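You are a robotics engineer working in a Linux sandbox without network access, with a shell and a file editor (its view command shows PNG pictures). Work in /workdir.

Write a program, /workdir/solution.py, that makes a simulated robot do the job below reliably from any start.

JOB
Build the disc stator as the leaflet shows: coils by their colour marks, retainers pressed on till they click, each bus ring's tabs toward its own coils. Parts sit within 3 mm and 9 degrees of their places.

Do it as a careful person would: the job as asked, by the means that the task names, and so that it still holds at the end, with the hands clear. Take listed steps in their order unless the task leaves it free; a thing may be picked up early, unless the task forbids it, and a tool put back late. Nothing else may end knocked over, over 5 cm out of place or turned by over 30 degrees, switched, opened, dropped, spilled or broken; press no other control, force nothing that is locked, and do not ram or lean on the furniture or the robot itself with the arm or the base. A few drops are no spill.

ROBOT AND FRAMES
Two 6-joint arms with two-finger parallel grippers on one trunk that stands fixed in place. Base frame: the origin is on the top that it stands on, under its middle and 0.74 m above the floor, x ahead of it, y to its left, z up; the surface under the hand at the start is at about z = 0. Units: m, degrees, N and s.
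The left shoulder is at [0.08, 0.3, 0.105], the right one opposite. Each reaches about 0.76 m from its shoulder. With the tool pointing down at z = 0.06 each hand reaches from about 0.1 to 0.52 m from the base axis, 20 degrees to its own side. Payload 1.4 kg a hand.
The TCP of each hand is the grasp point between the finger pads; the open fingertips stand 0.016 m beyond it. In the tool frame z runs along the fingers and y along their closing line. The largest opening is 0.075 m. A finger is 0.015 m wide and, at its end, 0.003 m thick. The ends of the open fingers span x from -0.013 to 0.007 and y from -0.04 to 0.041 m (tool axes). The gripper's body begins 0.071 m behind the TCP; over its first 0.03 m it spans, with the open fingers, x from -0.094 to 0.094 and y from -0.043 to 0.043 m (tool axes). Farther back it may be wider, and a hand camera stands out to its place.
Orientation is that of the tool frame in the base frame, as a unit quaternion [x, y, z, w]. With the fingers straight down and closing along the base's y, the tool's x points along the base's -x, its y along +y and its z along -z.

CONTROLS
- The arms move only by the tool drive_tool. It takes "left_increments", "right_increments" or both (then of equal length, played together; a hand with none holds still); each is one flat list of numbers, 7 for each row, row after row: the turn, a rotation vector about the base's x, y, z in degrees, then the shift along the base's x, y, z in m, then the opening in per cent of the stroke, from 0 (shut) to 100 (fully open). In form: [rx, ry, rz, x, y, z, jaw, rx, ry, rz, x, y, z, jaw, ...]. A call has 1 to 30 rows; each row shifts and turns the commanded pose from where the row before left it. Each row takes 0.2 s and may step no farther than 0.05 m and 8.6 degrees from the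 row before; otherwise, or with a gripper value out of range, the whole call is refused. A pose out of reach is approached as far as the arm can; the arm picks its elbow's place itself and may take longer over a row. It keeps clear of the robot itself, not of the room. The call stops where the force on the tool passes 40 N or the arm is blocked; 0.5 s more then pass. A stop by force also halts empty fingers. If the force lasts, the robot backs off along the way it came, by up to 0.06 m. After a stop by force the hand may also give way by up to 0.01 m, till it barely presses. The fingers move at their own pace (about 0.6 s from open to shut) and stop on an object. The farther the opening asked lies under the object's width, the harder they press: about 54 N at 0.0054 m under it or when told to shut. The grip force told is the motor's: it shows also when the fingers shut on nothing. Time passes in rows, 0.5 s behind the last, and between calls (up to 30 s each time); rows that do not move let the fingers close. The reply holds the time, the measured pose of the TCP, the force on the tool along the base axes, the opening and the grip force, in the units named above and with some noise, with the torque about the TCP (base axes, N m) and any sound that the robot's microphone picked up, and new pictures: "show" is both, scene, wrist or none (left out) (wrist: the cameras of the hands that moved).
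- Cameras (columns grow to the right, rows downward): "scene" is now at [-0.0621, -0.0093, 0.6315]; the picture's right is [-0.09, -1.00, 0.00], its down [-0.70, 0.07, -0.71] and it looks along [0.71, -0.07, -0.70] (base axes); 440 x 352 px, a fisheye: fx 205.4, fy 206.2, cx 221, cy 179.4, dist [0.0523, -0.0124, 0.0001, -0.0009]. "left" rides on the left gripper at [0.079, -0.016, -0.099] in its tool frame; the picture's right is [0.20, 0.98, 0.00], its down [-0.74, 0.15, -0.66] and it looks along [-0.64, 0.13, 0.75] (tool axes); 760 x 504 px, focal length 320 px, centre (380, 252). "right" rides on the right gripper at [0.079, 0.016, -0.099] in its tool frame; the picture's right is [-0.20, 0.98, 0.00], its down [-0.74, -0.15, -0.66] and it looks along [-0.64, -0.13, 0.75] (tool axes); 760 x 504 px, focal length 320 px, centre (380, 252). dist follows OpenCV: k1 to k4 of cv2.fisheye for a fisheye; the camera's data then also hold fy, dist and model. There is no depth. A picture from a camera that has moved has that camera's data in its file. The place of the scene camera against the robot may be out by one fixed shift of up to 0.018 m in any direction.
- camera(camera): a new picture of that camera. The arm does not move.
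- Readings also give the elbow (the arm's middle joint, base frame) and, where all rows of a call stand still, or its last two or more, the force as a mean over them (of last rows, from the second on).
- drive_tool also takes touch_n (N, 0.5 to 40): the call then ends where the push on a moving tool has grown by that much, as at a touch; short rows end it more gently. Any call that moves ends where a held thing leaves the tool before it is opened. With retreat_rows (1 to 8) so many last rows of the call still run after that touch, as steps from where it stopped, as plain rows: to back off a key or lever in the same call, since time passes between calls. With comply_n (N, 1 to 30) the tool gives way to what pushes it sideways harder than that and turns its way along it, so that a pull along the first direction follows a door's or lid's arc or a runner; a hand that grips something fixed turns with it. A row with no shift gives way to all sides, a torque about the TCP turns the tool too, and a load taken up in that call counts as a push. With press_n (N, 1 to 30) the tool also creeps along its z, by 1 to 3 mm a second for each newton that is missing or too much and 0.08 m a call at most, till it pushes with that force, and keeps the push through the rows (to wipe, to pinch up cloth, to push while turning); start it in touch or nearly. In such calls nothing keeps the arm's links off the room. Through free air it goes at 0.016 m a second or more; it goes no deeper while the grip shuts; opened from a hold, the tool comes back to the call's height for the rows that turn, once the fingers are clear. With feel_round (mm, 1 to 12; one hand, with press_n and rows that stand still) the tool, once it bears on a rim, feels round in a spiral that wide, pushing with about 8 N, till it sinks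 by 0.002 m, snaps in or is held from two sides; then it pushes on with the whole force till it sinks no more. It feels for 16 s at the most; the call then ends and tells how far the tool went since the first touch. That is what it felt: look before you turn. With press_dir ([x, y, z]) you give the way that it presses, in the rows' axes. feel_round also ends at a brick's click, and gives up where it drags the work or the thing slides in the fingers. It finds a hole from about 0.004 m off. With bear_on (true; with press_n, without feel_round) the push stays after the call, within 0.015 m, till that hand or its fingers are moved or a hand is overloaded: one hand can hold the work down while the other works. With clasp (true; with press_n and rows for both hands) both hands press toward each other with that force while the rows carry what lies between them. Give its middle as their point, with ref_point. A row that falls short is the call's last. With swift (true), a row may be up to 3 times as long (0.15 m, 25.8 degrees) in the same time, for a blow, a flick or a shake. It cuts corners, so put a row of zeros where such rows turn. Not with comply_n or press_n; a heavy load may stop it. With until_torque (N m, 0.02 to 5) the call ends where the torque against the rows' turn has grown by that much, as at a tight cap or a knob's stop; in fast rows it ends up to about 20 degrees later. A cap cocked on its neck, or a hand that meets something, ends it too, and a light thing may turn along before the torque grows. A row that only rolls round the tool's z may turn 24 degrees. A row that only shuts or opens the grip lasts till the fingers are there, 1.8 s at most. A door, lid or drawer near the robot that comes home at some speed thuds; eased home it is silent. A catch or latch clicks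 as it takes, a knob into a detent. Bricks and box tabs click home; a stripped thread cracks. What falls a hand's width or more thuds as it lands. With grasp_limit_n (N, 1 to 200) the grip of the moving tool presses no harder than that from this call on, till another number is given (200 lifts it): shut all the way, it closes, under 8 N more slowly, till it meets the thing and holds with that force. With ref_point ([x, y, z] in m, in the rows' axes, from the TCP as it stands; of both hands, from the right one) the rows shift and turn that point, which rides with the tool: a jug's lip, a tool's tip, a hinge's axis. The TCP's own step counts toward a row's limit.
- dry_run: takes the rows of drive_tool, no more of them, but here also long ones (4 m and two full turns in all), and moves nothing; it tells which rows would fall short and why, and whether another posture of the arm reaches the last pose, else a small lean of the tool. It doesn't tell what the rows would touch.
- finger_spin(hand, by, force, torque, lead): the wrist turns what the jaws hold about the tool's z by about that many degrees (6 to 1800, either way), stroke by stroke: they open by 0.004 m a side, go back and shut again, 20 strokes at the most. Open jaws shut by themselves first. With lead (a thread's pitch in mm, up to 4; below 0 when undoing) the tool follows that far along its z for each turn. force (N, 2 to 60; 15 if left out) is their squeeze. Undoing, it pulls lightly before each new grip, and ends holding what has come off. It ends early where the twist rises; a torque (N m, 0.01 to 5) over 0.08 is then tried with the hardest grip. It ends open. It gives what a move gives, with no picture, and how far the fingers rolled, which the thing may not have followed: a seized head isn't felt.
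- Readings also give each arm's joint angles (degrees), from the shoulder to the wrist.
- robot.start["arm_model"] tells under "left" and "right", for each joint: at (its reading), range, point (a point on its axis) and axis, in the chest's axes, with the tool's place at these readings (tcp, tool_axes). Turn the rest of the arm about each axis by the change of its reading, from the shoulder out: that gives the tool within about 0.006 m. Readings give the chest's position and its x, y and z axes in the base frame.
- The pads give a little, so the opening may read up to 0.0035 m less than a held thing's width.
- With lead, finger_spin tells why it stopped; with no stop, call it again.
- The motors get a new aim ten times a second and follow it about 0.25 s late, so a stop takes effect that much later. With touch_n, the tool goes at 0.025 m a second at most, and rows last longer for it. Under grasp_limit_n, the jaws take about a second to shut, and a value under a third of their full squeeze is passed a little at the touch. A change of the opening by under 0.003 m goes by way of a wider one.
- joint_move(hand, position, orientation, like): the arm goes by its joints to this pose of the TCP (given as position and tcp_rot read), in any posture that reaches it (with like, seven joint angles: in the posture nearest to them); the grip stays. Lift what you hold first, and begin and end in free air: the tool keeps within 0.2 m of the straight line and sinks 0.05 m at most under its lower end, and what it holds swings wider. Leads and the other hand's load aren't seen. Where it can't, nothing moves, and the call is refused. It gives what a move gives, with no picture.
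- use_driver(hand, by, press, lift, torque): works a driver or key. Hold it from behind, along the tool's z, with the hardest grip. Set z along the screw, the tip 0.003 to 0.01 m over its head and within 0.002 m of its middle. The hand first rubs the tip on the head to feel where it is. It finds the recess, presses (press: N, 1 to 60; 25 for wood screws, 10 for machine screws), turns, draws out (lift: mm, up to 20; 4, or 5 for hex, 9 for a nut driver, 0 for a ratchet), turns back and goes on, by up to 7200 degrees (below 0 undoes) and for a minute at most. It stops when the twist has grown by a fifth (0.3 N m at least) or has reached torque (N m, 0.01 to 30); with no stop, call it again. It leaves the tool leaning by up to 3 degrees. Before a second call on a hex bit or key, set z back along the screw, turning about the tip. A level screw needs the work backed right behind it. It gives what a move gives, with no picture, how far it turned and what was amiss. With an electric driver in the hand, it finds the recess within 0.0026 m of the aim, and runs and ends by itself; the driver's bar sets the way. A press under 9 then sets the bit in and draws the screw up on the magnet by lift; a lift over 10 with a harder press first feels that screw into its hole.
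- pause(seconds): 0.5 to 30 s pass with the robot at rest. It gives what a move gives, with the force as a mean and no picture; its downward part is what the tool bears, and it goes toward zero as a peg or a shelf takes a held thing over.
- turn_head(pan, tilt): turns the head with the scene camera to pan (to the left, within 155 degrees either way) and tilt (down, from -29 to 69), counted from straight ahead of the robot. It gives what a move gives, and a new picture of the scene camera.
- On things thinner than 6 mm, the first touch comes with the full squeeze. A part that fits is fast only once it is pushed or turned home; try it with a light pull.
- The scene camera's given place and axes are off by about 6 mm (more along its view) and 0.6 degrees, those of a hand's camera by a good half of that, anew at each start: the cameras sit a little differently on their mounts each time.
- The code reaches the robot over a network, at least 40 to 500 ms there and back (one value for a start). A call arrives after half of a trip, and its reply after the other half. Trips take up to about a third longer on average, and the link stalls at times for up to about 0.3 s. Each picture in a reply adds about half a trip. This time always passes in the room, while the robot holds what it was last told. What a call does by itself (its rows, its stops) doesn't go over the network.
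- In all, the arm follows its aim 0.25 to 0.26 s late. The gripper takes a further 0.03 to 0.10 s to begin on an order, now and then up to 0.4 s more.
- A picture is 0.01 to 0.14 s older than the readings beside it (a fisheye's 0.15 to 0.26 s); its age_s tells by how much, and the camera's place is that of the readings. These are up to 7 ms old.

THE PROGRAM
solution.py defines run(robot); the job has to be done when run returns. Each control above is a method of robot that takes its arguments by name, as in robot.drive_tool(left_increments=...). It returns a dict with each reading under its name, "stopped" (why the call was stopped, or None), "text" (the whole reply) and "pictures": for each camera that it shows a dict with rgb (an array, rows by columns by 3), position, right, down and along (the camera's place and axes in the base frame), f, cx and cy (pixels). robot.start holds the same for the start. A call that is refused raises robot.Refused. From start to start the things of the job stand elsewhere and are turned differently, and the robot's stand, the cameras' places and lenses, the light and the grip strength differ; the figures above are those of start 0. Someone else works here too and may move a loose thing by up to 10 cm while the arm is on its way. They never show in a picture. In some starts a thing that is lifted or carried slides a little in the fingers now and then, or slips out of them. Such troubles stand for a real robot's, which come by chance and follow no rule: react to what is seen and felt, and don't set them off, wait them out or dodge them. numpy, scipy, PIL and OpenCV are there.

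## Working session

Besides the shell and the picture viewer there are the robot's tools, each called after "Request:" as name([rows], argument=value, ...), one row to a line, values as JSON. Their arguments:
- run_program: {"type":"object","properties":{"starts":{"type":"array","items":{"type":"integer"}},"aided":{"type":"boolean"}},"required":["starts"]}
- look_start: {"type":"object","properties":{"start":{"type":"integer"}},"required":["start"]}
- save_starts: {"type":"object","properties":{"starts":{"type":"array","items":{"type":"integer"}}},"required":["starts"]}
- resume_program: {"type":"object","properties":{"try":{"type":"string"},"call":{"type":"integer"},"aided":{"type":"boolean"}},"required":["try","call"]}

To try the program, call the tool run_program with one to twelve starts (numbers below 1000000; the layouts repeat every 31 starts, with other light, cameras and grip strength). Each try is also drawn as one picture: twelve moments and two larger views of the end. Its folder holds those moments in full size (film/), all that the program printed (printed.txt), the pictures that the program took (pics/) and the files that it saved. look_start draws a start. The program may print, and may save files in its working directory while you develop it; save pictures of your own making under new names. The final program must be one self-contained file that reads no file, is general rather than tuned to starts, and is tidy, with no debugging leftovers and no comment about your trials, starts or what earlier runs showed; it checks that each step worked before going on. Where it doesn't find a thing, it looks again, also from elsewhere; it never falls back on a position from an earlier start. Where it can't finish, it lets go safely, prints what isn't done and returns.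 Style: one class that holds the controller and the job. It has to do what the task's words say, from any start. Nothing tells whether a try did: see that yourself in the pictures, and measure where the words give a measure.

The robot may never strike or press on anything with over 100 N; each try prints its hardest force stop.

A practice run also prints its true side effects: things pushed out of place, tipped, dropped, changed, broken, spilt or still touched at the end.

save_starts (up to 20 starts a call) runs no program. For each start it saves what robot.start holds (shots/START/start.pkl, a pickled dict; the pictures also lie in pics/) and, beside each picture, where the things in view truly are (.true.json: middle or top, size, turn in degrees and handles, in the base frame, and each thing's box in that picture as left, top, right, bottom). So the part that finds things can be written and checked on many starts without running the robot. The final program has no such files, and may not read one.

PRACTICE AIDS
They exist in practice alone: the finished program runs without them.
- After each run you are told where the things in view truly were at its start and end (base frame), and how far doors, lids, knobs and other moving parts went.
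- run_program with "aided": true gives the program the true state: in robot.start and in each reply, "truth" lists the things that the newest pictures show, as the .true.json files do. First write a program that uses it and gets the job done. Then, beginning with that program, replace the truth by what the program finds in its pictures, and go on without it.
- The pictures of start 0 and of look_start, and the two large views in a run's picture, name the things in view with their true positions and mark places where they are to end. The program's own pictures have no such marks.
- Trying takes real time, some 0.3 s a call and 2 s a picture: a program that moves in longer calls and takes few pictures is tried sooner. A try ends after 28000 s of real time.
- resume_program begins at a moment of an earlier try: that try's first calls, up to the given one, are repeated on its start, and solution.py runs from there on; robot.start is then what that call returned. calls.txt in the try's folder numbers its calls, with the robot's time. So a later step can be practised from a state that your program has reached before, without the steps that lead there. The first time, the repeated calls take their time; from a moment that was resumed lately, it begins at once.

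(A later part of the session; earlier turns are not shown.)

```bash
cd /workdir/src; sed -n 1,400p d_job.py
```

```text
# ---------------------------------------------------------------- the job

class StatorBuilder:
    """Finds the parts, fits them to the yoke one by one and checks each. An action that goes wrong
    raises RuntimeError; the next one is then chosen from what the cameras show."""

    def __init__(self, robot):
        self.robot = robot
        self.arms = [describe_arm(robot.start, name) for name in ('left', 'right')]
        self.body = [(COLUMN, place) for place in (flat(), *(arm.base for arm in self.arms))]
        self.clicked = False    # whether a catch was last heard to take, rather than to let go
        self.read(robot.start)
        self.tables = {}        # the table's colour as each camera sees it
        self.yoke = self.leaflet = None
        self.scene_shift = flat()
        self.stator = YOKE      # the yoke's shape with the parts that are on their seats
        self.loose = []         # the other things on the table, in the base frame
        self.lost = None        # where a part was when it got away
        self.missed = []        # the tool's poses at which the present part could not be gripped
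        self.shifts = 0         # how often the present part has been set down
        self.seat_costs = {}
        self.sides = cycle((80, -80, 0))
        teeth = [flat(yaw=60 * k) @ flat(PIN_RADIUS * MM) for k in range(6)]
        seats = [(COILS[k % 3], teeth[k], COIL_SEAT) for k in (0, 3, 1, 4, 2, 5)]
        seats += [(RETAINER, tooth, TOOTH_TOP) for tooth in teeth]
        seats += [(RINGS[colour], flat(yaw=60 * colour), HUB_TOP + 8 * colour) for colour in range(3)]
        self.seats = [Record(shape=shape, pose=raised(place, level * MM + shape.half)) for shape, place, level in seats]

    def build(self):
        try:
            self.prepare()
            while self.seats:
                self.fit_next()
        except (RuntimeError, LookupError, self.robot.Refused) as trouble:
            print(f'Stopped: {trouble}.')
        for action, arm in product((self.set_down, self.set_down, self.let_go, self.park), self.arms):
            if arm.held or action == self.park:
                with suppress(RuntimeError, self.robot.Refused):
                    action(arm)
        missing = ', '.join(seat.shape.name for seat in self.seats)
        print(f'Not fitted: {missing}.' if missing else 'The stator is built.')

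    def prepare(self):
        for arm in self.arms:
            self.calibrate_camera(arm)
            self.park(arm)
        scene = self.scene_view()
        guess = self.find_yoke(scene)
        turns = [flat(0.58, 0.1, yaw=yaw) for yaw in range(-24, 25, 2)]
        self.leaflet = search(scene, LEAFLET, turns, grid(0.007, 0.15, 0.35, 0), 0.01)[0][1]
        places = [self.calibrate_arm(arm, guess) for arm in self.arms]
        middle = np.mean(places, axis=0)
        for arm, place in zip(self.arms, places):
            arm.shift = frame(place=middle - place)
        self.scene_shift = frame(place=middle - guess[:3, 3])
        self.yoke, self.leaflet = frame(self.yoke[:3, :3], middle), self.scene_shift @ self.leaflet
        self.survey()

    def fit_next(self):
        """Works on till one more part is on its seat."""
        shape, count = self.seats[0].shape, len(self.seats)
        self.missed, self.shifts = [], 0
        for _ in range(40):
            try:
                self.advance(shape)
            except RuntimeError as trouble:
                print(f'Planning afresh for a {shape.name}: {trouble}.')
            if len(self.seats) < count:
                print(f'Fitted a {shape.name}.')
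                return
        raise RuntimeError(f'a {shape.name} could not be fitted')

    def advance(self, shape):
        """Takes the next action that brings a part of that shape nearer to a seat."""
        self.seat_costs = {}
        arm = next((arm for arm in self.arms if arm.held), None)
        if arm is None:
            self.find(shape)
            if self.free(shape):
                self.fetch(shape)
            return
        seat = self.choose_seat(arm, arm.held.shape, inverse(arm.held.pose), arm.held.width, True)
        if arm.held.shape is shape and arm.held.tries and np.isfinite(seat.cost):
            arm.held.tries -= 1
            self.insert(arm, seat.seat, seat.pose)
        else:
            self.set_down(arm)
            if self.shifts > 1:
                self.look_at(self.yoke, next(self.sides))

    def free(self, shape):
        return [seat for seat in self.seats if seat.shape is shape]

    def spare(self, shape):
        return [part for part in self.loose if part.shape is shape]

    # ------------------------------------------------------------ motion

    def read(self, reply):
        self.reply, sound = reply, reply.get('heard') or ''
        if 'snap' in sound or 'pop' in sound:
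            self.clicked = 'pop' not in sound
        for arm in self.arms:
            told = np.radians(reply[f'{arm.name}_joint angles'])[JOINTS]
            angles = unchain(arm, read_pose(reply, arm.name), told)
            arm.angles, arm.width = told if angles is None else angles, reply[f'{arm.name}_grip_width']

    def drive(self, arm, postures, **options):
        """Sends one row for each posture. Tells whether nothing stopped the arm."""
        for batch in batches(arm, postures):
            self.read(self.robot.drive_tool(**batch, **options))
            if arm.held and (arm.width < 5 * MM or 'left the tool' in self.reply['text']):
                self.lost, arm.held = tool_pose(arm), None
                self.set_jaws(arm, STROKE)
                raise RuntimeError('it slipped out of the fingers')
            if self.reply['stopped']:
                return False
        return True

    def move(self, arm, *goals, pace=0.01, **options):
        """Goes straight from pose to pose, leaving out what is out of reach. Tells whether nothing stopped it."""
        path = [arm.angles]
        for pose in (start @ nudge(share * offset(start, goal)) for start, goal in zip((tool_pose(arm),) + goals, goals)
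                     for share in np.linspace(0, 1, 2 + int(distance(start, goal) / 0.005))[1:]):
            angles = solve(arm, pose, path[-1], True)
            if angles is not None and distance(pose, tool_pose(arm, path[-1])) < 0.03:
                path.append(angles)
        return self.drive(arm, paced(arm, path, pace), **options)

    def approach(self, arm, goal):
        """Comes down onto a pose close by, as the sticky joints then come to rest alike each time."""
        above = backed(goal, max(5 * MM, tool_pose(arm)[2, 3] - goal[2, 3] - 2 * MM))
        return self.move(arm, above, goal, pace=0.003, touch_n=12)

    def travel(self, arm, goal):
        """Goes up, across and down to a pose, with the other arm parked."""
        self.get_ready(arm)
        self.cross(arm, goal)

    def cross(self, arm, goal):
        """Goes up, across and down to a pose. A hand that comes too near the robot gets clear to the front."""
        angles = solve(arm, goal, None, True)
        if angles is None:
            raise RuntimeError('the place is out of reach')
        for _ in range(3):
            if self.drive(arm, paced(arm, route(arm, angles), 0.04)) and alike(goal, tool_pose(arm), 0.02, 5):
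                return
            stopped, text = self.reply['stopped'], self.reply['text']
            if "robot's body" in text:
                self.move(arm, flat(0.04) @ tool_pose(arm))
            if stopped and 'left the tool' not in text:
                break
        raise RuntimeError('the arm was held up on its way')

    def is_clear(self, arm, *goals):
        """Whether the arm would keep off the robot's body and the parked arm on its way through poses in
        reach, and all round them."""
        self.get_ready(arm)
        way = paced(arm, route(arm, solve(arm, goals[0], None, True)), 0.04)
        around = [solve(arm, flat(x, y) @ goal, way[-1], True) for goal in goals for x, y in polygon(0.008, 4)]
        around = [angles for angles in around if angles is not None]
        postures = np.array([*way[::-(len(way) // (ROWS - len(around)) + 1)][::-1], *around]) + arm.bias / 2
        return 'would meet' not in self.robot.dry_run(**batches(arm, postures)[0])['text']

    def get_ready(self, arm):
        """Parks the other arm, and has empty fingers open with the next move."""
        if not arm.held:
            arm.opening = STROKE
        for other in self.arms:
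            if other is not arm:
                self.park(other)

    def park(self, arm):
        goal = arm.base @ flat(yaw=40 * arm.side) @ flat(0.21, z=0.13) @ pointing(0)
        if distance(tool_pose(arm), goal) > 0.04:
            self.cross(arm, goal)

    def set_jaws(self, arm, opening):
        arm.opening = min(opening, STROKE)
        self.drive(arm, [arm.angles] * 3)

    # ------------------------------------------------------------ calibration

    def calibrate_camera(self, arm):
        """Finds how the camera sits on its mount from the outline of the open fingers, over another
        background if need be."""
        picture, fingers = self.robot.start['pictures'][arm.name], finger_shape(arm.width)
        self.tables[arm.name] = make_view(picture, given_pose(picture)).table
        for heading in (30, -20, 60, 0):
            view = make_view(picture, arm.mount, self.tables[arm.name])
            guess = search(view, fingers, [flat()], grid(1.5 * MM, 12 * MM, 12 * MM, 12 * MM), MM)[0][1]
            found = fit(view, fingers, guess, [], (5, 5, 5, 0.25, 0.25, 0.25))
            if found.share > 0.85:
                arm.eye = inverse(found.pose) @ arm.mount
                return
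            self.cross(arm, arm.base @ flat(yaw=heading * arm.side) @ flat(0.24, z=0.14) @ pointing(0))
            picture = self.robot.camera(camera=arm.name)['pictures'][arm.name]
        raise RuntimeError(f'the {arm.name} camera does not show its fingers')

    def find_yoke(self, scene):
        turns = [flat(0.33, 0.05, yaw=yaw) for yaw in range(0, 180, 10)]
        for pan in (-15, 35, 10):
            score, pose = search(scene, YOKE, turns, grid(0.008, 0.22, 0.4, 0), 0.007)[0]
            if score > 0.25:
                turns = [pose @ flat(yaw=yaw) for yaw in range(-6, 7, 2)]
                return search(scene, YOKE, turns, grid(0.002, 0.01, 0.01, 0), 0.005)[0][1]
            scene = self.scene_view(pan)
        raise LookupError('the yoke is not in sight')

    def calibrate_arm(self, arm, guess):
        """Fits the errors of an arm's readings to views of the yoke from several postures. Gives the
        yoke's place as that arm has it."""
        sights, self.yoke = [], guess
        for turn, back, pitch, lean in ((0, 0.02, 0, 0), (55, 0.1, 10, 0), (95, 0.02, 0, 8), (0, 0.14, 5, -8),
                                        (-55, 0.08, 0, 8), (-95, 0.02, 0, -8), (-20, 0.06, 20, 0), (25, -0.03, 0, 0)):
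            pose = self.viewpoint(arm, self.yoke, turn, back, pitch, lean)
            if pose is not None:
                with suppress(RuntimeError):
                    self.travel(arm, pose)
                view = self.snap(arm)
                found = self.seek_yoke(view, self.in_hand(arm), 0.06, 5)
                if found.share > 0.6 and found.count > 60:
                    sights.append((arm.angles, inverse(view.pose) @ found.pose, found.information))
                    self.adjust(arm, sights, guess)
        if len(sights) < 2:
            raise LookupError(f'the {arm.name} hand does not find the yoke')
        return self.yoke[:3, 3]

    def adjust(self, arm, sights, guess):
        """Solves for the joints' offsets, the tool's offset and the yoke's place."""
        spread = np.r_[np.radians([1, 1, 1, 1.5, 2.5, 2.5]), [3 * MM] * 3, np.radians([0.4] * 3), 0.015, 0.015, 8]
        play = np.diag(np.r_[[0.6 * MM] * 3, np.radians([0.12] * 3)] ** 2)
        weights = [np.linalg.inv(np.linalg.cholesky(np.linalg.inv(information + np.eye(6)) + play))
                   for _, _, information in sights]

        def misfit(scaled):
            values = scaled * spread
            arm.bias, arm.tip = values[:6], arm.eye @ nudge(values[6:12]) @ inverse(arm.eye)
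            self.yoke = guess @ flat(*values[12:14], yaw=values[14])
            return np.concatenate([weight @ offset(tool_pose(arm, angles) @ arm.eye @ seen, self.yoke)
                                   for weight, (angles, seen, _) in zip(weights, sights)] + [scaled])

        return misfit(least_squares(misfit, np.zeros(15), loss='soft_l1', f_scale=2).x)

    # ------------------------------------------------------------ looking

    def snap(self, arm):
        picture = self.robot.camera(camera=arm.name)['pictures'][arm.name]
        angles = unchain(arm, given_pose(picture) @ inverse(arm.mount), arm.angles)
        arm.angles = arm.angles if angles is None else angles
        return make_view(picture, tool_pose(arm) @ arm.eye, self.tables[arm.name])

    def scene_view(self, pan=10):
        picture = self.robot.turn_head(pan=pan, tilt=58)['pictures']['scene']
        view = make_view(picture, self.scene_shift @ given_pose(picture), self.tables.get('scene'))
        self.tables['scene'] = view.table
        return view

    def in_hand(self, arm):
        """The fingers and what they hold, as shapes and poses."""
        tool = tool_pose(arm)
        return [(finger_shape(arm.width), tool)] + ([(arm.held.shape, tool @ arm.held.pose)] if arm.held else [])

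    def known(self, without=None):
        """The things on the table whose shapes are known, with their poses."""
        parts = [(part.shape, part.pose) for part in self.loose if part is not without and part.shape is not LUMP]
        return parts + [(self.stator, self.yoke), (LEAFLET, self.leaflet)]

    def obstacles(self, near, without=None):
        """Everything that stands on the table near a pose, as shapes and poses."""
        things = [(part.shape, self.grounded(part.shape, part.pose)) for part in self.loose if part is not without]
        things += [(self.stator, levelled(self.yoke))] + self.body
        return [(shape, pose) for shape, pose in things if apart(pose, near) < 0.25] + [(LEAFLET, self.leaflet)]

    def on_table(self, shape, pose):
        """Whether a loose part lies on the table alone."""
        return apart(pose, self.yoke) > YOKE_RADIUS and rest_of(shape, pose) is not None

    def grounded(self, shape, pose):
        """A loose part's pose without the error in height and tilt of the view that showed it."""
        return settled(shape, pose) if self.on_table(shape, pose) else pose

    def seek_yoke(self, view, others, span, tilt):
        turns = [levelled(self.yoke) @ flat(yaw=yaw) for yaw in range(-12, 13, 4)]
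        guess = search(view, self.stator, turns, grid(0.003, span, span, 0), 0.003, others)[0][1]
        return fit(view, self.stator, guess, others, (10, 10, 3 * tilt, tilt, tilt, 5), (14, 10, 8, 5, 3, 3))

    def track_yoke(self, arm, view):
        """Updates the yoke's pose to what this view shows. Tells whether it was made out. The parts on it
        help to find it, but they have play, so its own edges decide."""
        hand, bare = self.in_hand(arm), Record(edges=YOKE.edges, bodies=self.stator.bodies)
        found = fit(view, self.stator, levelled(self.yoke), hand, (4, 4, 3, 0.8, 0.8, 1.5), (8, 5, 3, 3))
        if found.share < 0.6:
            found = max(found, self.seek_yoke(view, hand, 0.11, 2), key=lambda entry: entry.share)
        if found.share < 0.5 or found.count < 40:
            return False
        self.yoke = fit(view, bare, found.pose, hand, (1, 1, 1, 0.4, 0.4, 0.4), (3, 2, 2)).pose
        return True

    def track_held(self, arm, view):
        """Updates how the held part lies in the fingers. Tells whether it was made out."""
        tool, held, fingers = tool_pose(arm), arm.held, self.in_hand(arm)[:1]
        found = fit(view, held.shape, tool @ held.pose, fingers, (0.7, 0.7, 0.7, 1, 1, 2))
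        if found.share < 0.75:
            tip = flat(z=0.012)
            turns = [tool @ tip @ nudge([0, 0, 0, 0, pivot, 0]) @ inverse(tip) @ held.pose
                     for pivot in np.radians(np.arange(-42, 43, 6))]
            shifts = grid(1.5 * MM, 12 * MM, 1.5 * MM, 12 * MM) @ tool[:3, :3].T
            fits = [fit(view, held.shape, pose, fingers, (5, 5, 5, 10, 10, 10))
                    for _, pose in search(view, held.shape, turns, shifts, 1.2 * MM, fingers)[:4]]
            found = max(fits + [found], key=lambda entry: entry.count * entry.share)
        if found.share > 0.55:
            held.pose = inverse(tool) @ found.pose
        return found.share > 0.55

    def viewpoint(self, arm, target, turn=0, back=0, pitch=0, lean=0):
        """A pose from which the hand's camera sees a place on the table, or None."""
        heading = bearing(target[:2, 3] - arm.base[:2, 3]) + turn
        for farther, pitched in product(np.arange(0, 0.25, 0.03), (pitch, pitch + 12)):
            pose = flat(*target[:2, 3], CRUISE, heading) @ flat(-back - farther) @ pointing(0, pitched, lean)
            if strain(arm, pose, [STROKE], self.obstacles(pose), 0.012) < 2 and self.is_clear(arm, pose):
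                return pose
        return None

    def look_at(self, target, turn=0, sought=None):
        """Looks at a place with the nearer hand, from the given side if it can."""
        arms = sorted(self.arms, key=lambda arm: apart(arm.base, target))
        for arm, more in product(arms, (0, 40, -40, 80, -80, 120, -120)):
            pose = self.viewpoint(arm, target, turn + more)
            if pose is not None:
                with suppress(RuntimeError):
                    self.travel(arm, pose)
                self.notice(arm, self.snap(arm), sought)
                return

    def notice(self, arm, view, sought=None):
        """Updates all that a hand's view shows. A sought shape is also looked for on top of other things."""
        found = fit(view, LEAFLET, self.leaflet, self.in_hand(arm), (15, 15, 0.5, 0.2, 0.2, 3), (20, 10, 4, 2))
        if found.count >= 12 and found.share > 0.7:
            self.leaflet = levelled(found.pose)
        in_sight = apart(self.yoke, view.pose) < 0.25 and image_of(view, self.yoke[None, :3, 3])[1]
        tracked = in_sight and self.track_yoke(arm, view)
        if tracked and sought is not RETAINER:
            for seat in self.free(sought):
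                if self.height_on(arm, view, seat) < 3 * MM:
                    self.fill(seat)
        for part in list(self.loose):
            if apart(part.pose, view.pose) < 0.35:
                self.review(arm, view, part)
        for shapes in (*zip(COILS, RINGS), [RETAINER]):
            anywhere = any(shape is sought for shape in shapes)
            self.discover(arm, view, shapes, anywhere, 0 if anywhere and tracked else YOKE_RADIUS + 0.012)

    def review(self, arm, view, part):
        """Measures a known part anew, or forgets it, if the view shows enough of its place."""
        shape, pose, others = part.shape, self.grounded(part.shape, part.pose), self.in_hand(arm) + self.known(part)
        if len(visible(view, shape, pose, others)) < 0.4 * len(facing(view, shape, pose)):
            return
        if not hidden(view, pose[None, :3, 3], self.body, 0.035):
            self.forget(part)
        if shape is not LUMP:
            found = max((fit(view, shape, start, others, (5, 5, 4, 2, 2, 5)) for start in (pose, part.pose)),
                        key=lambda entry: entry.share)
            if found.share < 0.8:
                pixel = image_of(view, pose[None, :3, 3])[0][0]
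                again = identify(view, [shape], pixel, others, not self.on_table(shape, pose))
                found = again if again.shape and again.share > found.share + 0.05 else found
            if found.share > SURE:
                self.forget(part)
                self.record(shape, right_way_up(view, shape, found.pose, others, pose[:3, 2]), view)

    def discover(self, arm, view, shapes, anywhere, keep_off):
        """Identifies the patches of one shade that aren't known things, as far as they keep off the yoke."""
        tried = []
        for _ in range(12):
            others = self.in_hand(arm) + self.known()
            pixels = blobs(view, shapes[0].shade, others, anywhere)
            places = ((pixel, flat(*ground(view, pixel, 0.012))) for pixel in pixels)
            pixel, place = next(((pixel, place) for pixel, place in places
                                 if apart(place, view.pose) < 0.35 and apart(place, self.yoke) >= keep_off
                                 and all(np.linalg.norm(pixel - other) > 8 for other in tried)), (None, None))
            if pixel is None:
                return
            tried.append(pixel)
            found = identify(view, shapes, pixel, others, anywhere)
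            if found.shape and apart(found.pose, self.yoke) >= keep_off - 0.005:
                self.record(found.shape, right_way_up(view, found.shape, found.pose, others), view)
            elif (apart(place, self.yoke) > 0.125 and amid_table(view, place[:3, 3])
                  and all(apart(place, part.pose) > 0.045 for part in self.loose)):
                self.loose.append(Record(shape=LUMP, pose=standing(LUMP, place), view=view))

    def record(self, shape, pose, view=None):
        """Notes a loose part, in place of what was thought to lie there."""
        self.loose = [part for part in self.loose if apart(part.pose, pose)
                      > (0.05 if part.shape is LUMP else 0.022 * (part.shape.shade == shape.shade))]
        self.loose.append(Record(shape=shape, pose=pose, view=view))

    def forget(self, part):
        self.loose = [other for other in self.loose if other is not part]
```

```bash
cd /workdir/src; sed -n 400,760p d_job.py
```

```text
        self.loose = [other for other in self.loose if other is not part]

    def survey(self):
        """Has a hand look at every patch in the scene camera's picture that is not a known part."""
        for arm in self.arms:
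            self.park(arm)
        scene, fixed = self.scene_view(), [(self.stator, self.yoke), (LEAFLET, self.leaflet)]
        hints = [(flat(*ground(scene, pixel, 0.012)), shade)
                 for shade in (RED, YELLOW, BLUE, WHITE) for pixel in blobs(scene, shade, fixed)]
        for place, shade in sorted(hints, key=lambda hint: -hint[0][1, 3]):
            if (min(apart(place, arm.base) for arm in self.arms) < 0.7 and apart(place, self.yoke) > YOKE_RADIUS + 0.008
                    and all(part.shape.shade != shade or apart(part.pose, place) > 0.03 for part in self.loose)):
                self.look_at(place)

    def find(self, shape):
        """Looks again, and from elsewhere, till a part is known for each free seat of that shape."""
        def lacking():
            return len(self.spare(shape)) < len(self.free(shape))

        if lacking() and self.lost is not None:
            self.look_at(self.lost, 0, shape)
        if lacking():
            self.survey()
        places = [part.pose for part in self.spare(LUMP)] + [self.yoke] + [self.lost] * (self.lost is not None)
        sweep = [(arm.base @ flat(yaw=heading * arm.side) @ flat(radius), 0)
                 for radius, heading in product((0.3, 0.45, 0.17), (40, 0, 75, -40, -80)) for arm in self.arms]
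        for place, turn in [(place, turn) for turn in (0, 80, -80) for place in places] + sweep:
            if lacking():
                self.look_at(place, turn, shape)
        self.lost = None
        if lacking() and not self.spare(shape):
            raise LookupError(f'no {shape.name} is found')

    # ------------------------------------------------------------ planning

    def seat_strain(self, arm, shape, target, tool, lenient=False):
        """The strain of lowering a part, with the tool so on it, to a pose in the yoke's frame."""
        if tool[2, 2] > -np.cos(np.radians(27)):
            return np.inf
        lift, width = shape.entry + shape.half + 12 * MM - target[2, 3], shape.grips[0].width
        return stroke_strain(arm, levelled(self.yoke) @ target @ tool, lift, (width, width + 6 * MM),
                             self.obstacles(self.yoke), 2.8 * MM, lenient)

    def choose_seat(self, arm, shape, tool, width, lenient=False):
        """The free seat, and the part's pose on it, that an arm reaches best with its tool so on the part."""
        best = Record(cost=np.inf)
        for seat, turn in product(self.free(shape), range(0, 360, shape.repeat)):
            if width == shape.grips[0].width and best.cost > 0.5:
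                cost = self.seat_strain(arm, shape, seat.pose @ flat(yaw=turn), tool, lenient)
                best = Record(cost=cost, seat=seat, pose=seat.pose @ flat(yaw=turn)) if cost < best.cost else best
        return best

    def seat_cost(self, arm, shape, tool, width):
        """The cost of the best seat, which is the same for all holds that the part's symmetry makes alike."""
        tool = flat(yaw=-((bearing(tool[:2, 1]) + 1) // shape.repeat * shape.repeat)) @ tool
        key = arm.name, shape.name, *tool.round(3).ravel()
        if key not in self.seat_costs:
            self.seat_costs[key] = self.choose_seat(arm, shape, tool, width).cost + 3 * apart(arm.base, self.yoke)
        return self.seat_costs[key]

    def best_hold(self, arm, shape, pose, bound, part=None):
        """The hold on a part lying so that leads to a seat most easily, if any costs less than the bound.
        A detour is a hold by which the part is first set down elsewhere, or turned."""
        best, things, lying = Record(cost=bound, tool=None), self.obstacles(pose, part), rest_of(shape, pose)
        detour = 12 * (1 + self.shifts)
        least = detour + TURN_COST * (lying.turns - 1) if lying and lying.turns else 0
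        stubs = [(Record(bodies=shape.bodies[1:]), flat())]
        for pitch, way in product(PITCHES, shape.grips):
            cost = abs(pitch) / 6 + way.cost
            if cost + least >= best.cost or abs(pose[2, :3] @ way.axis) > 0.6:
                continue
            tool = grip_pose(pose, way, pitch)
            if clearance(apply(tool, finger_points(way.width + PLAY)), stubs) > MM:
                cost += stroke_strain(arm, pose @ tool, HOVER, [way.width + PLAY], things, 0.008)
                cost += 15 * sum(alike(pose @ tool, other, 0.015, 10) for other in self.missed)
                if cost + least < best.cost:
                    onward = direct = self.seat_cost(arm, shape, tool, way.width)
                    if direct > detour and cost + detour < best.cost:
                        onward = min(direct, detour + landings(shape, tool, way.width)[0].cost)
                    goals = backed(pose @ tool, HOVER), pose @ tool
                    if cost + onward < best.cost and (part is None or self.is_clear(arm, *goals)):
                        best = Record(cost=cost + onward, tool=tool, width=way.width, direct=onward == direct)
        return best

    def choose_part(self, shape):
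        """The arm, the part and the hold that lead to a seat most easily, or None. A part that has fallen
        on the yoke comes first; if none can be gripped, what lies in the way is moved."""
        wanted = sorted(self.spare(shape), key=lambda part: apart(part.pose, self.yoke))
        named = [part for part in self.loose if part.shape is not LUMP]
        strays = [part for part in named if apart(part.pose, self.yoke) < YOKE_RADIUS + part.shape.radius / 2]
        others = [part for part in named
                  if part.shape is not shape and any(apart(part.pose, one.pose) < 0.09 for one in wanted)]
        for parts in (strays, wanted, others):
            best = None, None, Record(cost=np.inf)
            for part, arm in sorted(product(parts, self.arms), key=lambda pair: apart(pair[0].pose, pair[1].base)):
                hold = self.best_hold(arm, part.shape, self.grounded(part.shape, part.pose), best[2].cost - 0.5, part)
                best = best if hold.tool is None else (arm, part, hold)
            if best[0]:
                return best
        return None

    def choose_drag(self, part):
        """The arm that draws a part into the open, with the poses of its shut fingers before it touches the
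        part, on the part and at the end; or None."""
        pose, options = self.grounded(part.shape, part.pose), []
        places = [place for place in self.bare_places(part.shape) if place[0, 3] > 0.16
                  and RADII[0] < min(apart(place, arm.base) for arm in self.arms) < RADII[1]]
        shift = (min(places, key=lambda place: apart(place, pose), default=self.yoke) - pose)[:3, 3] * (1, 1, 0)
        spot = pose[:3, 3] + 0.35 * part.shape.radius * shift / np.linalg.norm(shift) + 2 * MM * UP
        things = self.obstacles(pose, part) + self.obstacles(frame(place=spot + shift), part)
        for arm, heading, pitch in product(self.arms, range(0, 360, 15), (0, 20, -20, -30, 36, -40)):
            tool = flat(*spot) @ pointing(heading, pitch) @ flat(z=-0.016)
            goals = tool @ flat(z=-0.06), tool, frame(place=shift) @ tool
            cost = abs(pitch) / 9 + 15 * sum(alike(tool, other, 0.015, 10) for other in self.missed)
            cost += sum(strain(arm, goal, [opening], things, 0.05) for goal, opening in zip(goals, (STROKE, 0, 0)))
            if np.isfinite(cost):
                options.append((cost, arm, goals))
        options.sort(key=lambda option: option[0])
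        return next(((arm, *goals) for _, arm, goals in options if self.is_clear(arm, *goals)), None)

    def is_bare(self, place, shape, margin):
        return apart(place, self.yoke) > YOKE_RADIUS + shape.radius + margin and all(
            apart(place, part.pose) > part.shape.radius + shape.radius + margin for part in self.loose)

    def bare_places(self, shape):
        places = [flat(x, y) for x, y, _ in grid(0.03, 0.18, 0.45, 0) + (0.29, 0.1, 0)]
        return [place for place in places if self.is_bare(place, shape, 0.03)]

    def choose_spot(self, arm):
        """A free place for the held part from which the way to a seat is short: the pose in which it is
        let go, and the one in which it then lies."""
        shape, tool = arm.held.shape, inverse(arm.held.pose)
        fitter = min(self.arms, key=lambda one: min(self.seat_cost(one, shape, grip_pose(flat(), way, pitch), way.width)
                                                    for way, pitch in product(shape.grips[:2], PITCHES[:3])))
        places = sorted(self.bare_places(shape),
                        key=lambda place: sum((apart(place, one.base) - 0.28) ** 2 for one in (arm, fitter)))
        for landing in landings(shape, tool, arm.held.width):
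            best, count = Record(cost=np.inf), 0
            for place, turn in product(places, (0, 45, -45, 90, -90)):
                heading = bearing(place[:2, 3] - arm.base[:2, 3]) + turn
                place = place @ flat(yaw=heading - bearing(-(landing.pose @ tool)[:2, 0]))
                goal = place @ landing.pose @ tool
                cost = stroke_strain(arm, goal, CARRY, [arm.held.width + PLAY], self.obstacles(place), 0.008)
                if cost < min(6, best.cost):
                    cost += min(self.best_hold(one, shape, place @ landing.final, min(best.cost, 200) - cost).cost
                                for one in self.arms)
                    if cost < best.cost - 0.1 and self.is_clear(arm, backed(goal, CARRY), goal):
                        best = Record(cost=cost, pose=place @ landing.pose, final=place @ landing.final)
                    count += 1
                    if best.cost < 2 + count / 3 or count > 40:
                        break
            if np.isfinite(best.cost):
                return best
        raise RuntimeError('there is no free place for it')

    # ------------------------------------------------------------ handling

    def refind(self, arm, shape, pose):
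        """Looks at the part that lay at that pose; gives it and its pose, turned as it was."""
        view = self.snap(arm)
        self.notice(arm, view)
        options = [(part, part.pose @ flat(yaw=turn) @ flip) for part in self.spare(shape) if part.view is view
                   for turn in range(0, 360, shape.repeat) for flip in [flat()] + [FLIP] * (not len(shape.signs.edges))]
        options = [(part, now) for part, now in options if alike(pose, now, 0.035, 15)]
        if not options:
            self.lost = pose
            self.loose = [part for part in self.loose if part.view is view or apart(part.pose, pose) > 0.015]
            raise RuntimeError('it is no longer as it lay')
        return min(options, key=lambda option: np.linalg.norm(offset(pose, option[1]) * (1, 1, 1, 0.01, 0.01, 0.01)))

    def fetch(self, shape):
        """Picks up a part. If none can be gripped, draws one into the open, or looks at it from another side."""
        choice = self.choose_part(shape)
        if choice:
            self.pick(*choice)
            return
        part = self.spare(shape)[0]
        choice = self.on_table(shape, part.pose) and self.choose_drag(part)
        if choice:
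            self.drag(part, *choice)
            return
        self.look_at(part.pose, next(self.sides), shape)
        raise RuntimeError('no hand gets at it where it lies')

    def drag(self, part, arm, above, start, end):
        """Shifts a part over the table with the shut fingertips pressed on it."""
        shape, pose = part.shape, self.grounded(part.shape, part.pose)
        self.missed.append(start)
        self.travel(arm, above)
        part, now = self.refind(arm, shape, pose)
        start, shift = frame(place=(now - pose)[:3, 3]) @ start, end @ inverse(start)
        self.set_jaws(arm, 0)
        self.move(arm, raised(start, pose[2, 3] + 0.01), raised(start, -0.01), pace=0.003, touch_n=4)
        self.move(arm, shift @ tool_pose(arm), pace=0.005, press_n=3, press_dir=[0, 0, -1])
        self.move(arm, backed(tool_pose(arm), HOVER))
        self.set_jaws(arm, STROKE)
        self.forget(part)
        self.lost = shift @ pose
        self.notice(arm, self.snap(arm))

    def pick(self, arm, part, hold):
        shape, pose, opening = part.shape, self.grounded(part.shape, part.pose), hold.width + PLAY
        self.missed.append(pose @ hold.tool)
        self.travel(arm, backed(pose @ hold.tool, HOVER))
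        part, pose = self.refind(arm, shape, pose)
        things = self.obstacles(pose, part)
        if np.isinf(strain(arm, self.grounded(shape, pose) @ hold.tool, [opening], things, MM, True)):
            raise RuntimeError('there is no room for the fingers')
        arm.opening = min(opening, STROKE)
        self.move(arm, backed(pose @ hold.tool, HOVER - 0.008))
        self.move(arm, backed(pose @ hold.tool, MM), touch_n=10)
        for attempt in range(5):
            part, pose = self.refind(arm, shape, pose)
            if alike(pose @ hold.tool, tool_pose(arm), (2 + 0.4 * attempt) * MM, 2.5 + attempt):
                break
            if attempt == 4 or self.reply[f'{arm.name}_ft_force'][2] > 15:
                self.move(arm, backed(tool_pose(arm), HOVER))
                raise RuntimeError('the fingers do not get around it')
            self.approach(arm, pose @ hold.tool)
        self.set_jaws(arm, 0)
        if abs(arm.width - hold.width + MM) > 4 * MM:
            self.set_jaws(arm, opening)
            raise RuntimeError('the fingers did not close on it')
        self.forget(part)
        self.missed.pop()
        held = inverse(tool_pose(arm)) @ pose
        held[1, 3] = inverse(hold.tool)[1, 3]
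        arm.held = Record(shape=shape, pose=held, width=hold.width, tries=2 * hold.direct)
        self.move(arm, backed(tool_pose(arm), HOVER))
        self.track_held(arm, self.snap(arm))

    def release(self, arm, play, lift):
        width, arm.held = arm.held.width, None
        self.set_jaws(arm, width + play)
        self.move(arm, backed(tool_pose(arm), lift))

    def let_go(self, arm):
        """Lowers the held part onto whatever lies below it."""
        self.press(arm, 0.2, 4)
        self.release(arm, PLAY, HOVER)

    def set_down(self, arm):
        """Puts the held part on a bare piece of the table, as nearly upright as the hold allows."""
        held = arm.held
        spot, pose = self.choose_spot(arm), held.pose
        self.travel(arm, raised(spot.pose, CARRY) @ inverse(held.pose))
        view = self.snap(arm)
        self.track_held(arm, view)
        self.notice(arm, view)
        if not self.is_bare(spot.pose, held.shape, 0.015):
            raise RuntimeError('the place chosen for it is taken')
        if not alike(pose, held.pose, 0.01, 8):
            raise RuntimeError('it has shifted in the fingers')
        if self.move(arm, raised(spot.pose, 0.015) @ inverse(held.pose), touch_n=8):
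            self.move(arm, raised(spot.pose, -0.02) @ inverse(held.pose), pace=0.002, touch_n=4)
        self.shifts += 1
        self.lost = spot.final
        self.record(held.shape, tool_pose(arm) @ held.pose @ inverse(spot.pose) @ spot.final)
        self.release(arm, PLAY, HOVER + 0.005)
        self.set_jaws(arm, STROKE)
        self.notice(arm, self.snap(arm))

    def misplacement(self, arm, target):
        """How the held part lies off a pose in the yoke's frame, by a new picture that shows both."""
        view = self.snap(arm)
        if not self.track_held(arm, view):
            raise RuntimeError('it is not made out in the fingers')
        if not self.track_yoke(arm, view):
            raise RuntimeError('the yoke is not made out')
        return offset(self.yoke @ target, tool_pose(arm) @ arm.held.pose)

    def line_up(self, arm, target, height):
        """Brings the held part so high over a pose in the yoke's frame."""
        above = raised(target, height)
        for attempt in range(12):
            error = self.misplacement(arm, above)
            if np.isinf(self.seat_strain(arm, arm.held.shape, target, inverse(arm.held.pose), True)):
                raise RuntimeError('the hand cannot bring it onto that seat as it is held')
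            if (np.linalg.norm(error[:2]) < (0.6 + 0.1 * attempt) * MM and abs(error[2]) < 2.5 * MM
                    and np.abs(error[3:]).max() < np.radians(1.5 + 0.15 * attempt)):
                return
            left = error * np.r_[[0.25 * (np.linalg.norm(error[:2]) < 2 * MM)] * 2, 0, 0, 0, 0]
            self.approach(arm, self.yoke @ above @ nudge(left) @ inverse(arm.held.pose))
        raise RuntimeError('it does not line up with its seat')

    def press(self, arm, depth, force):
        """Goes down till the push has grown by that force."""
        self.move(arm, raised(tool_pose(arm), -depth), pace=0.003, touch_n=force)

    def insert(self, arm, seat, target):
        """Lowers the held part onto a seat and lets go. A retainer must click, or be seen to lie as low
        as one that has."""
        shape = arm.held.shape
        entry = shape.entry + shape.half - target[2, 3]
        self.travel(arm, levelled(self.yoke) @ raised(target, entry + 12 * MM) @ inverse(arm.held.pose))
        for _ in range(3):
            self.line_up(arm, target, entry + 3 * MM)
            self.clicked = False
            for force in (6, 12):
                self.press(arm, entry + 13 * MM, force)
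                height = 0 if self.clicked else self.misplacement(arm, target)[2]
                if not 3.5 * MM < height < entry - MM:
                    break
            if height < 4 * MM:
                break
            self.move(arm, raised(tool_pose(arm), entry + 8 * MM - height), touch_n=10)
        else:
            raise RuntimeError('it does not go onto its seat')
        self.release(arm, 6 * MM, entry + 12 * MM)
        height = self.inspect(arm, seat)
        if shape is RETAINER and (self.clicked or height < 4 * MM):
            self.press_home(arm, seat)
            height = self.inspect(arm, seat)
        if not (self.clicked or height < 1.6 * MM if shape is RETAINER else height < 3 * MM):
            self.lost = self.yoke
            raise RuntimeError('it is not seen on its seat')
        self.fill(seat)

    def press_home(self, arm, seat):
        """Presses on a retainer's top with the shut fingertips, which cannot draw it out of its catch again."""
        opening, points = arm.opening, apply(tool_pose(arm), finger_points(0))
        tip = points[points[:, 2] < points[:, 2].min() + MM].mean(axis=0)
        above = frame(place=raised(self.yoke @ seat.pose, seat.shape.half + 12 * MM)[:3, 3] - tip) @ tool_pose(arm)
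        self.move(arm, above)
        self.set_jaws(arm, 0)
        for force in (8, 16):
            self.press(arm, 0.035, force)
            if self.clicked:
                break
        self.move(arm, raised(tool_pose(arm), 0.016))
        self.set_jaws(arm, opening)

    def inspect(self, arm, seat):
        view = self.snap(arm)
        self.track_yoke(arm, view)
        return self.height_on(arm, view, seat)

    def height_on(self, arm, view, seat):
        """How high over a seat the view shows its part; infinite if it isn't there."""
        target = self.yoke @ seat.pose
        found = fit(view, seat.shape, target, self.in_hand(arm) + [(self.stator, self.yoke)], (1, 1, 5, 2, 2, 3))
        height = offset(target, found.pose)[2]
        seen = found.share > 0.55 and found.count >= 25 and alike(raised(target, max(height, 0)), found.pose, 3 * MM, 6)
        return height if seen else np.inf

    def fill(self, seat):
        self.seats = [other for other in self.seats if other is not seat]
        self.loose = [part for part in self.loose if distance(part.pose, self.yoke @ seat.pose) > 0.01]
        self.stator = joined([(self.stator, flat()), (seat.shape, seat.pose)])


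def run(robot):
    StatorBuilder(robot).build()
```

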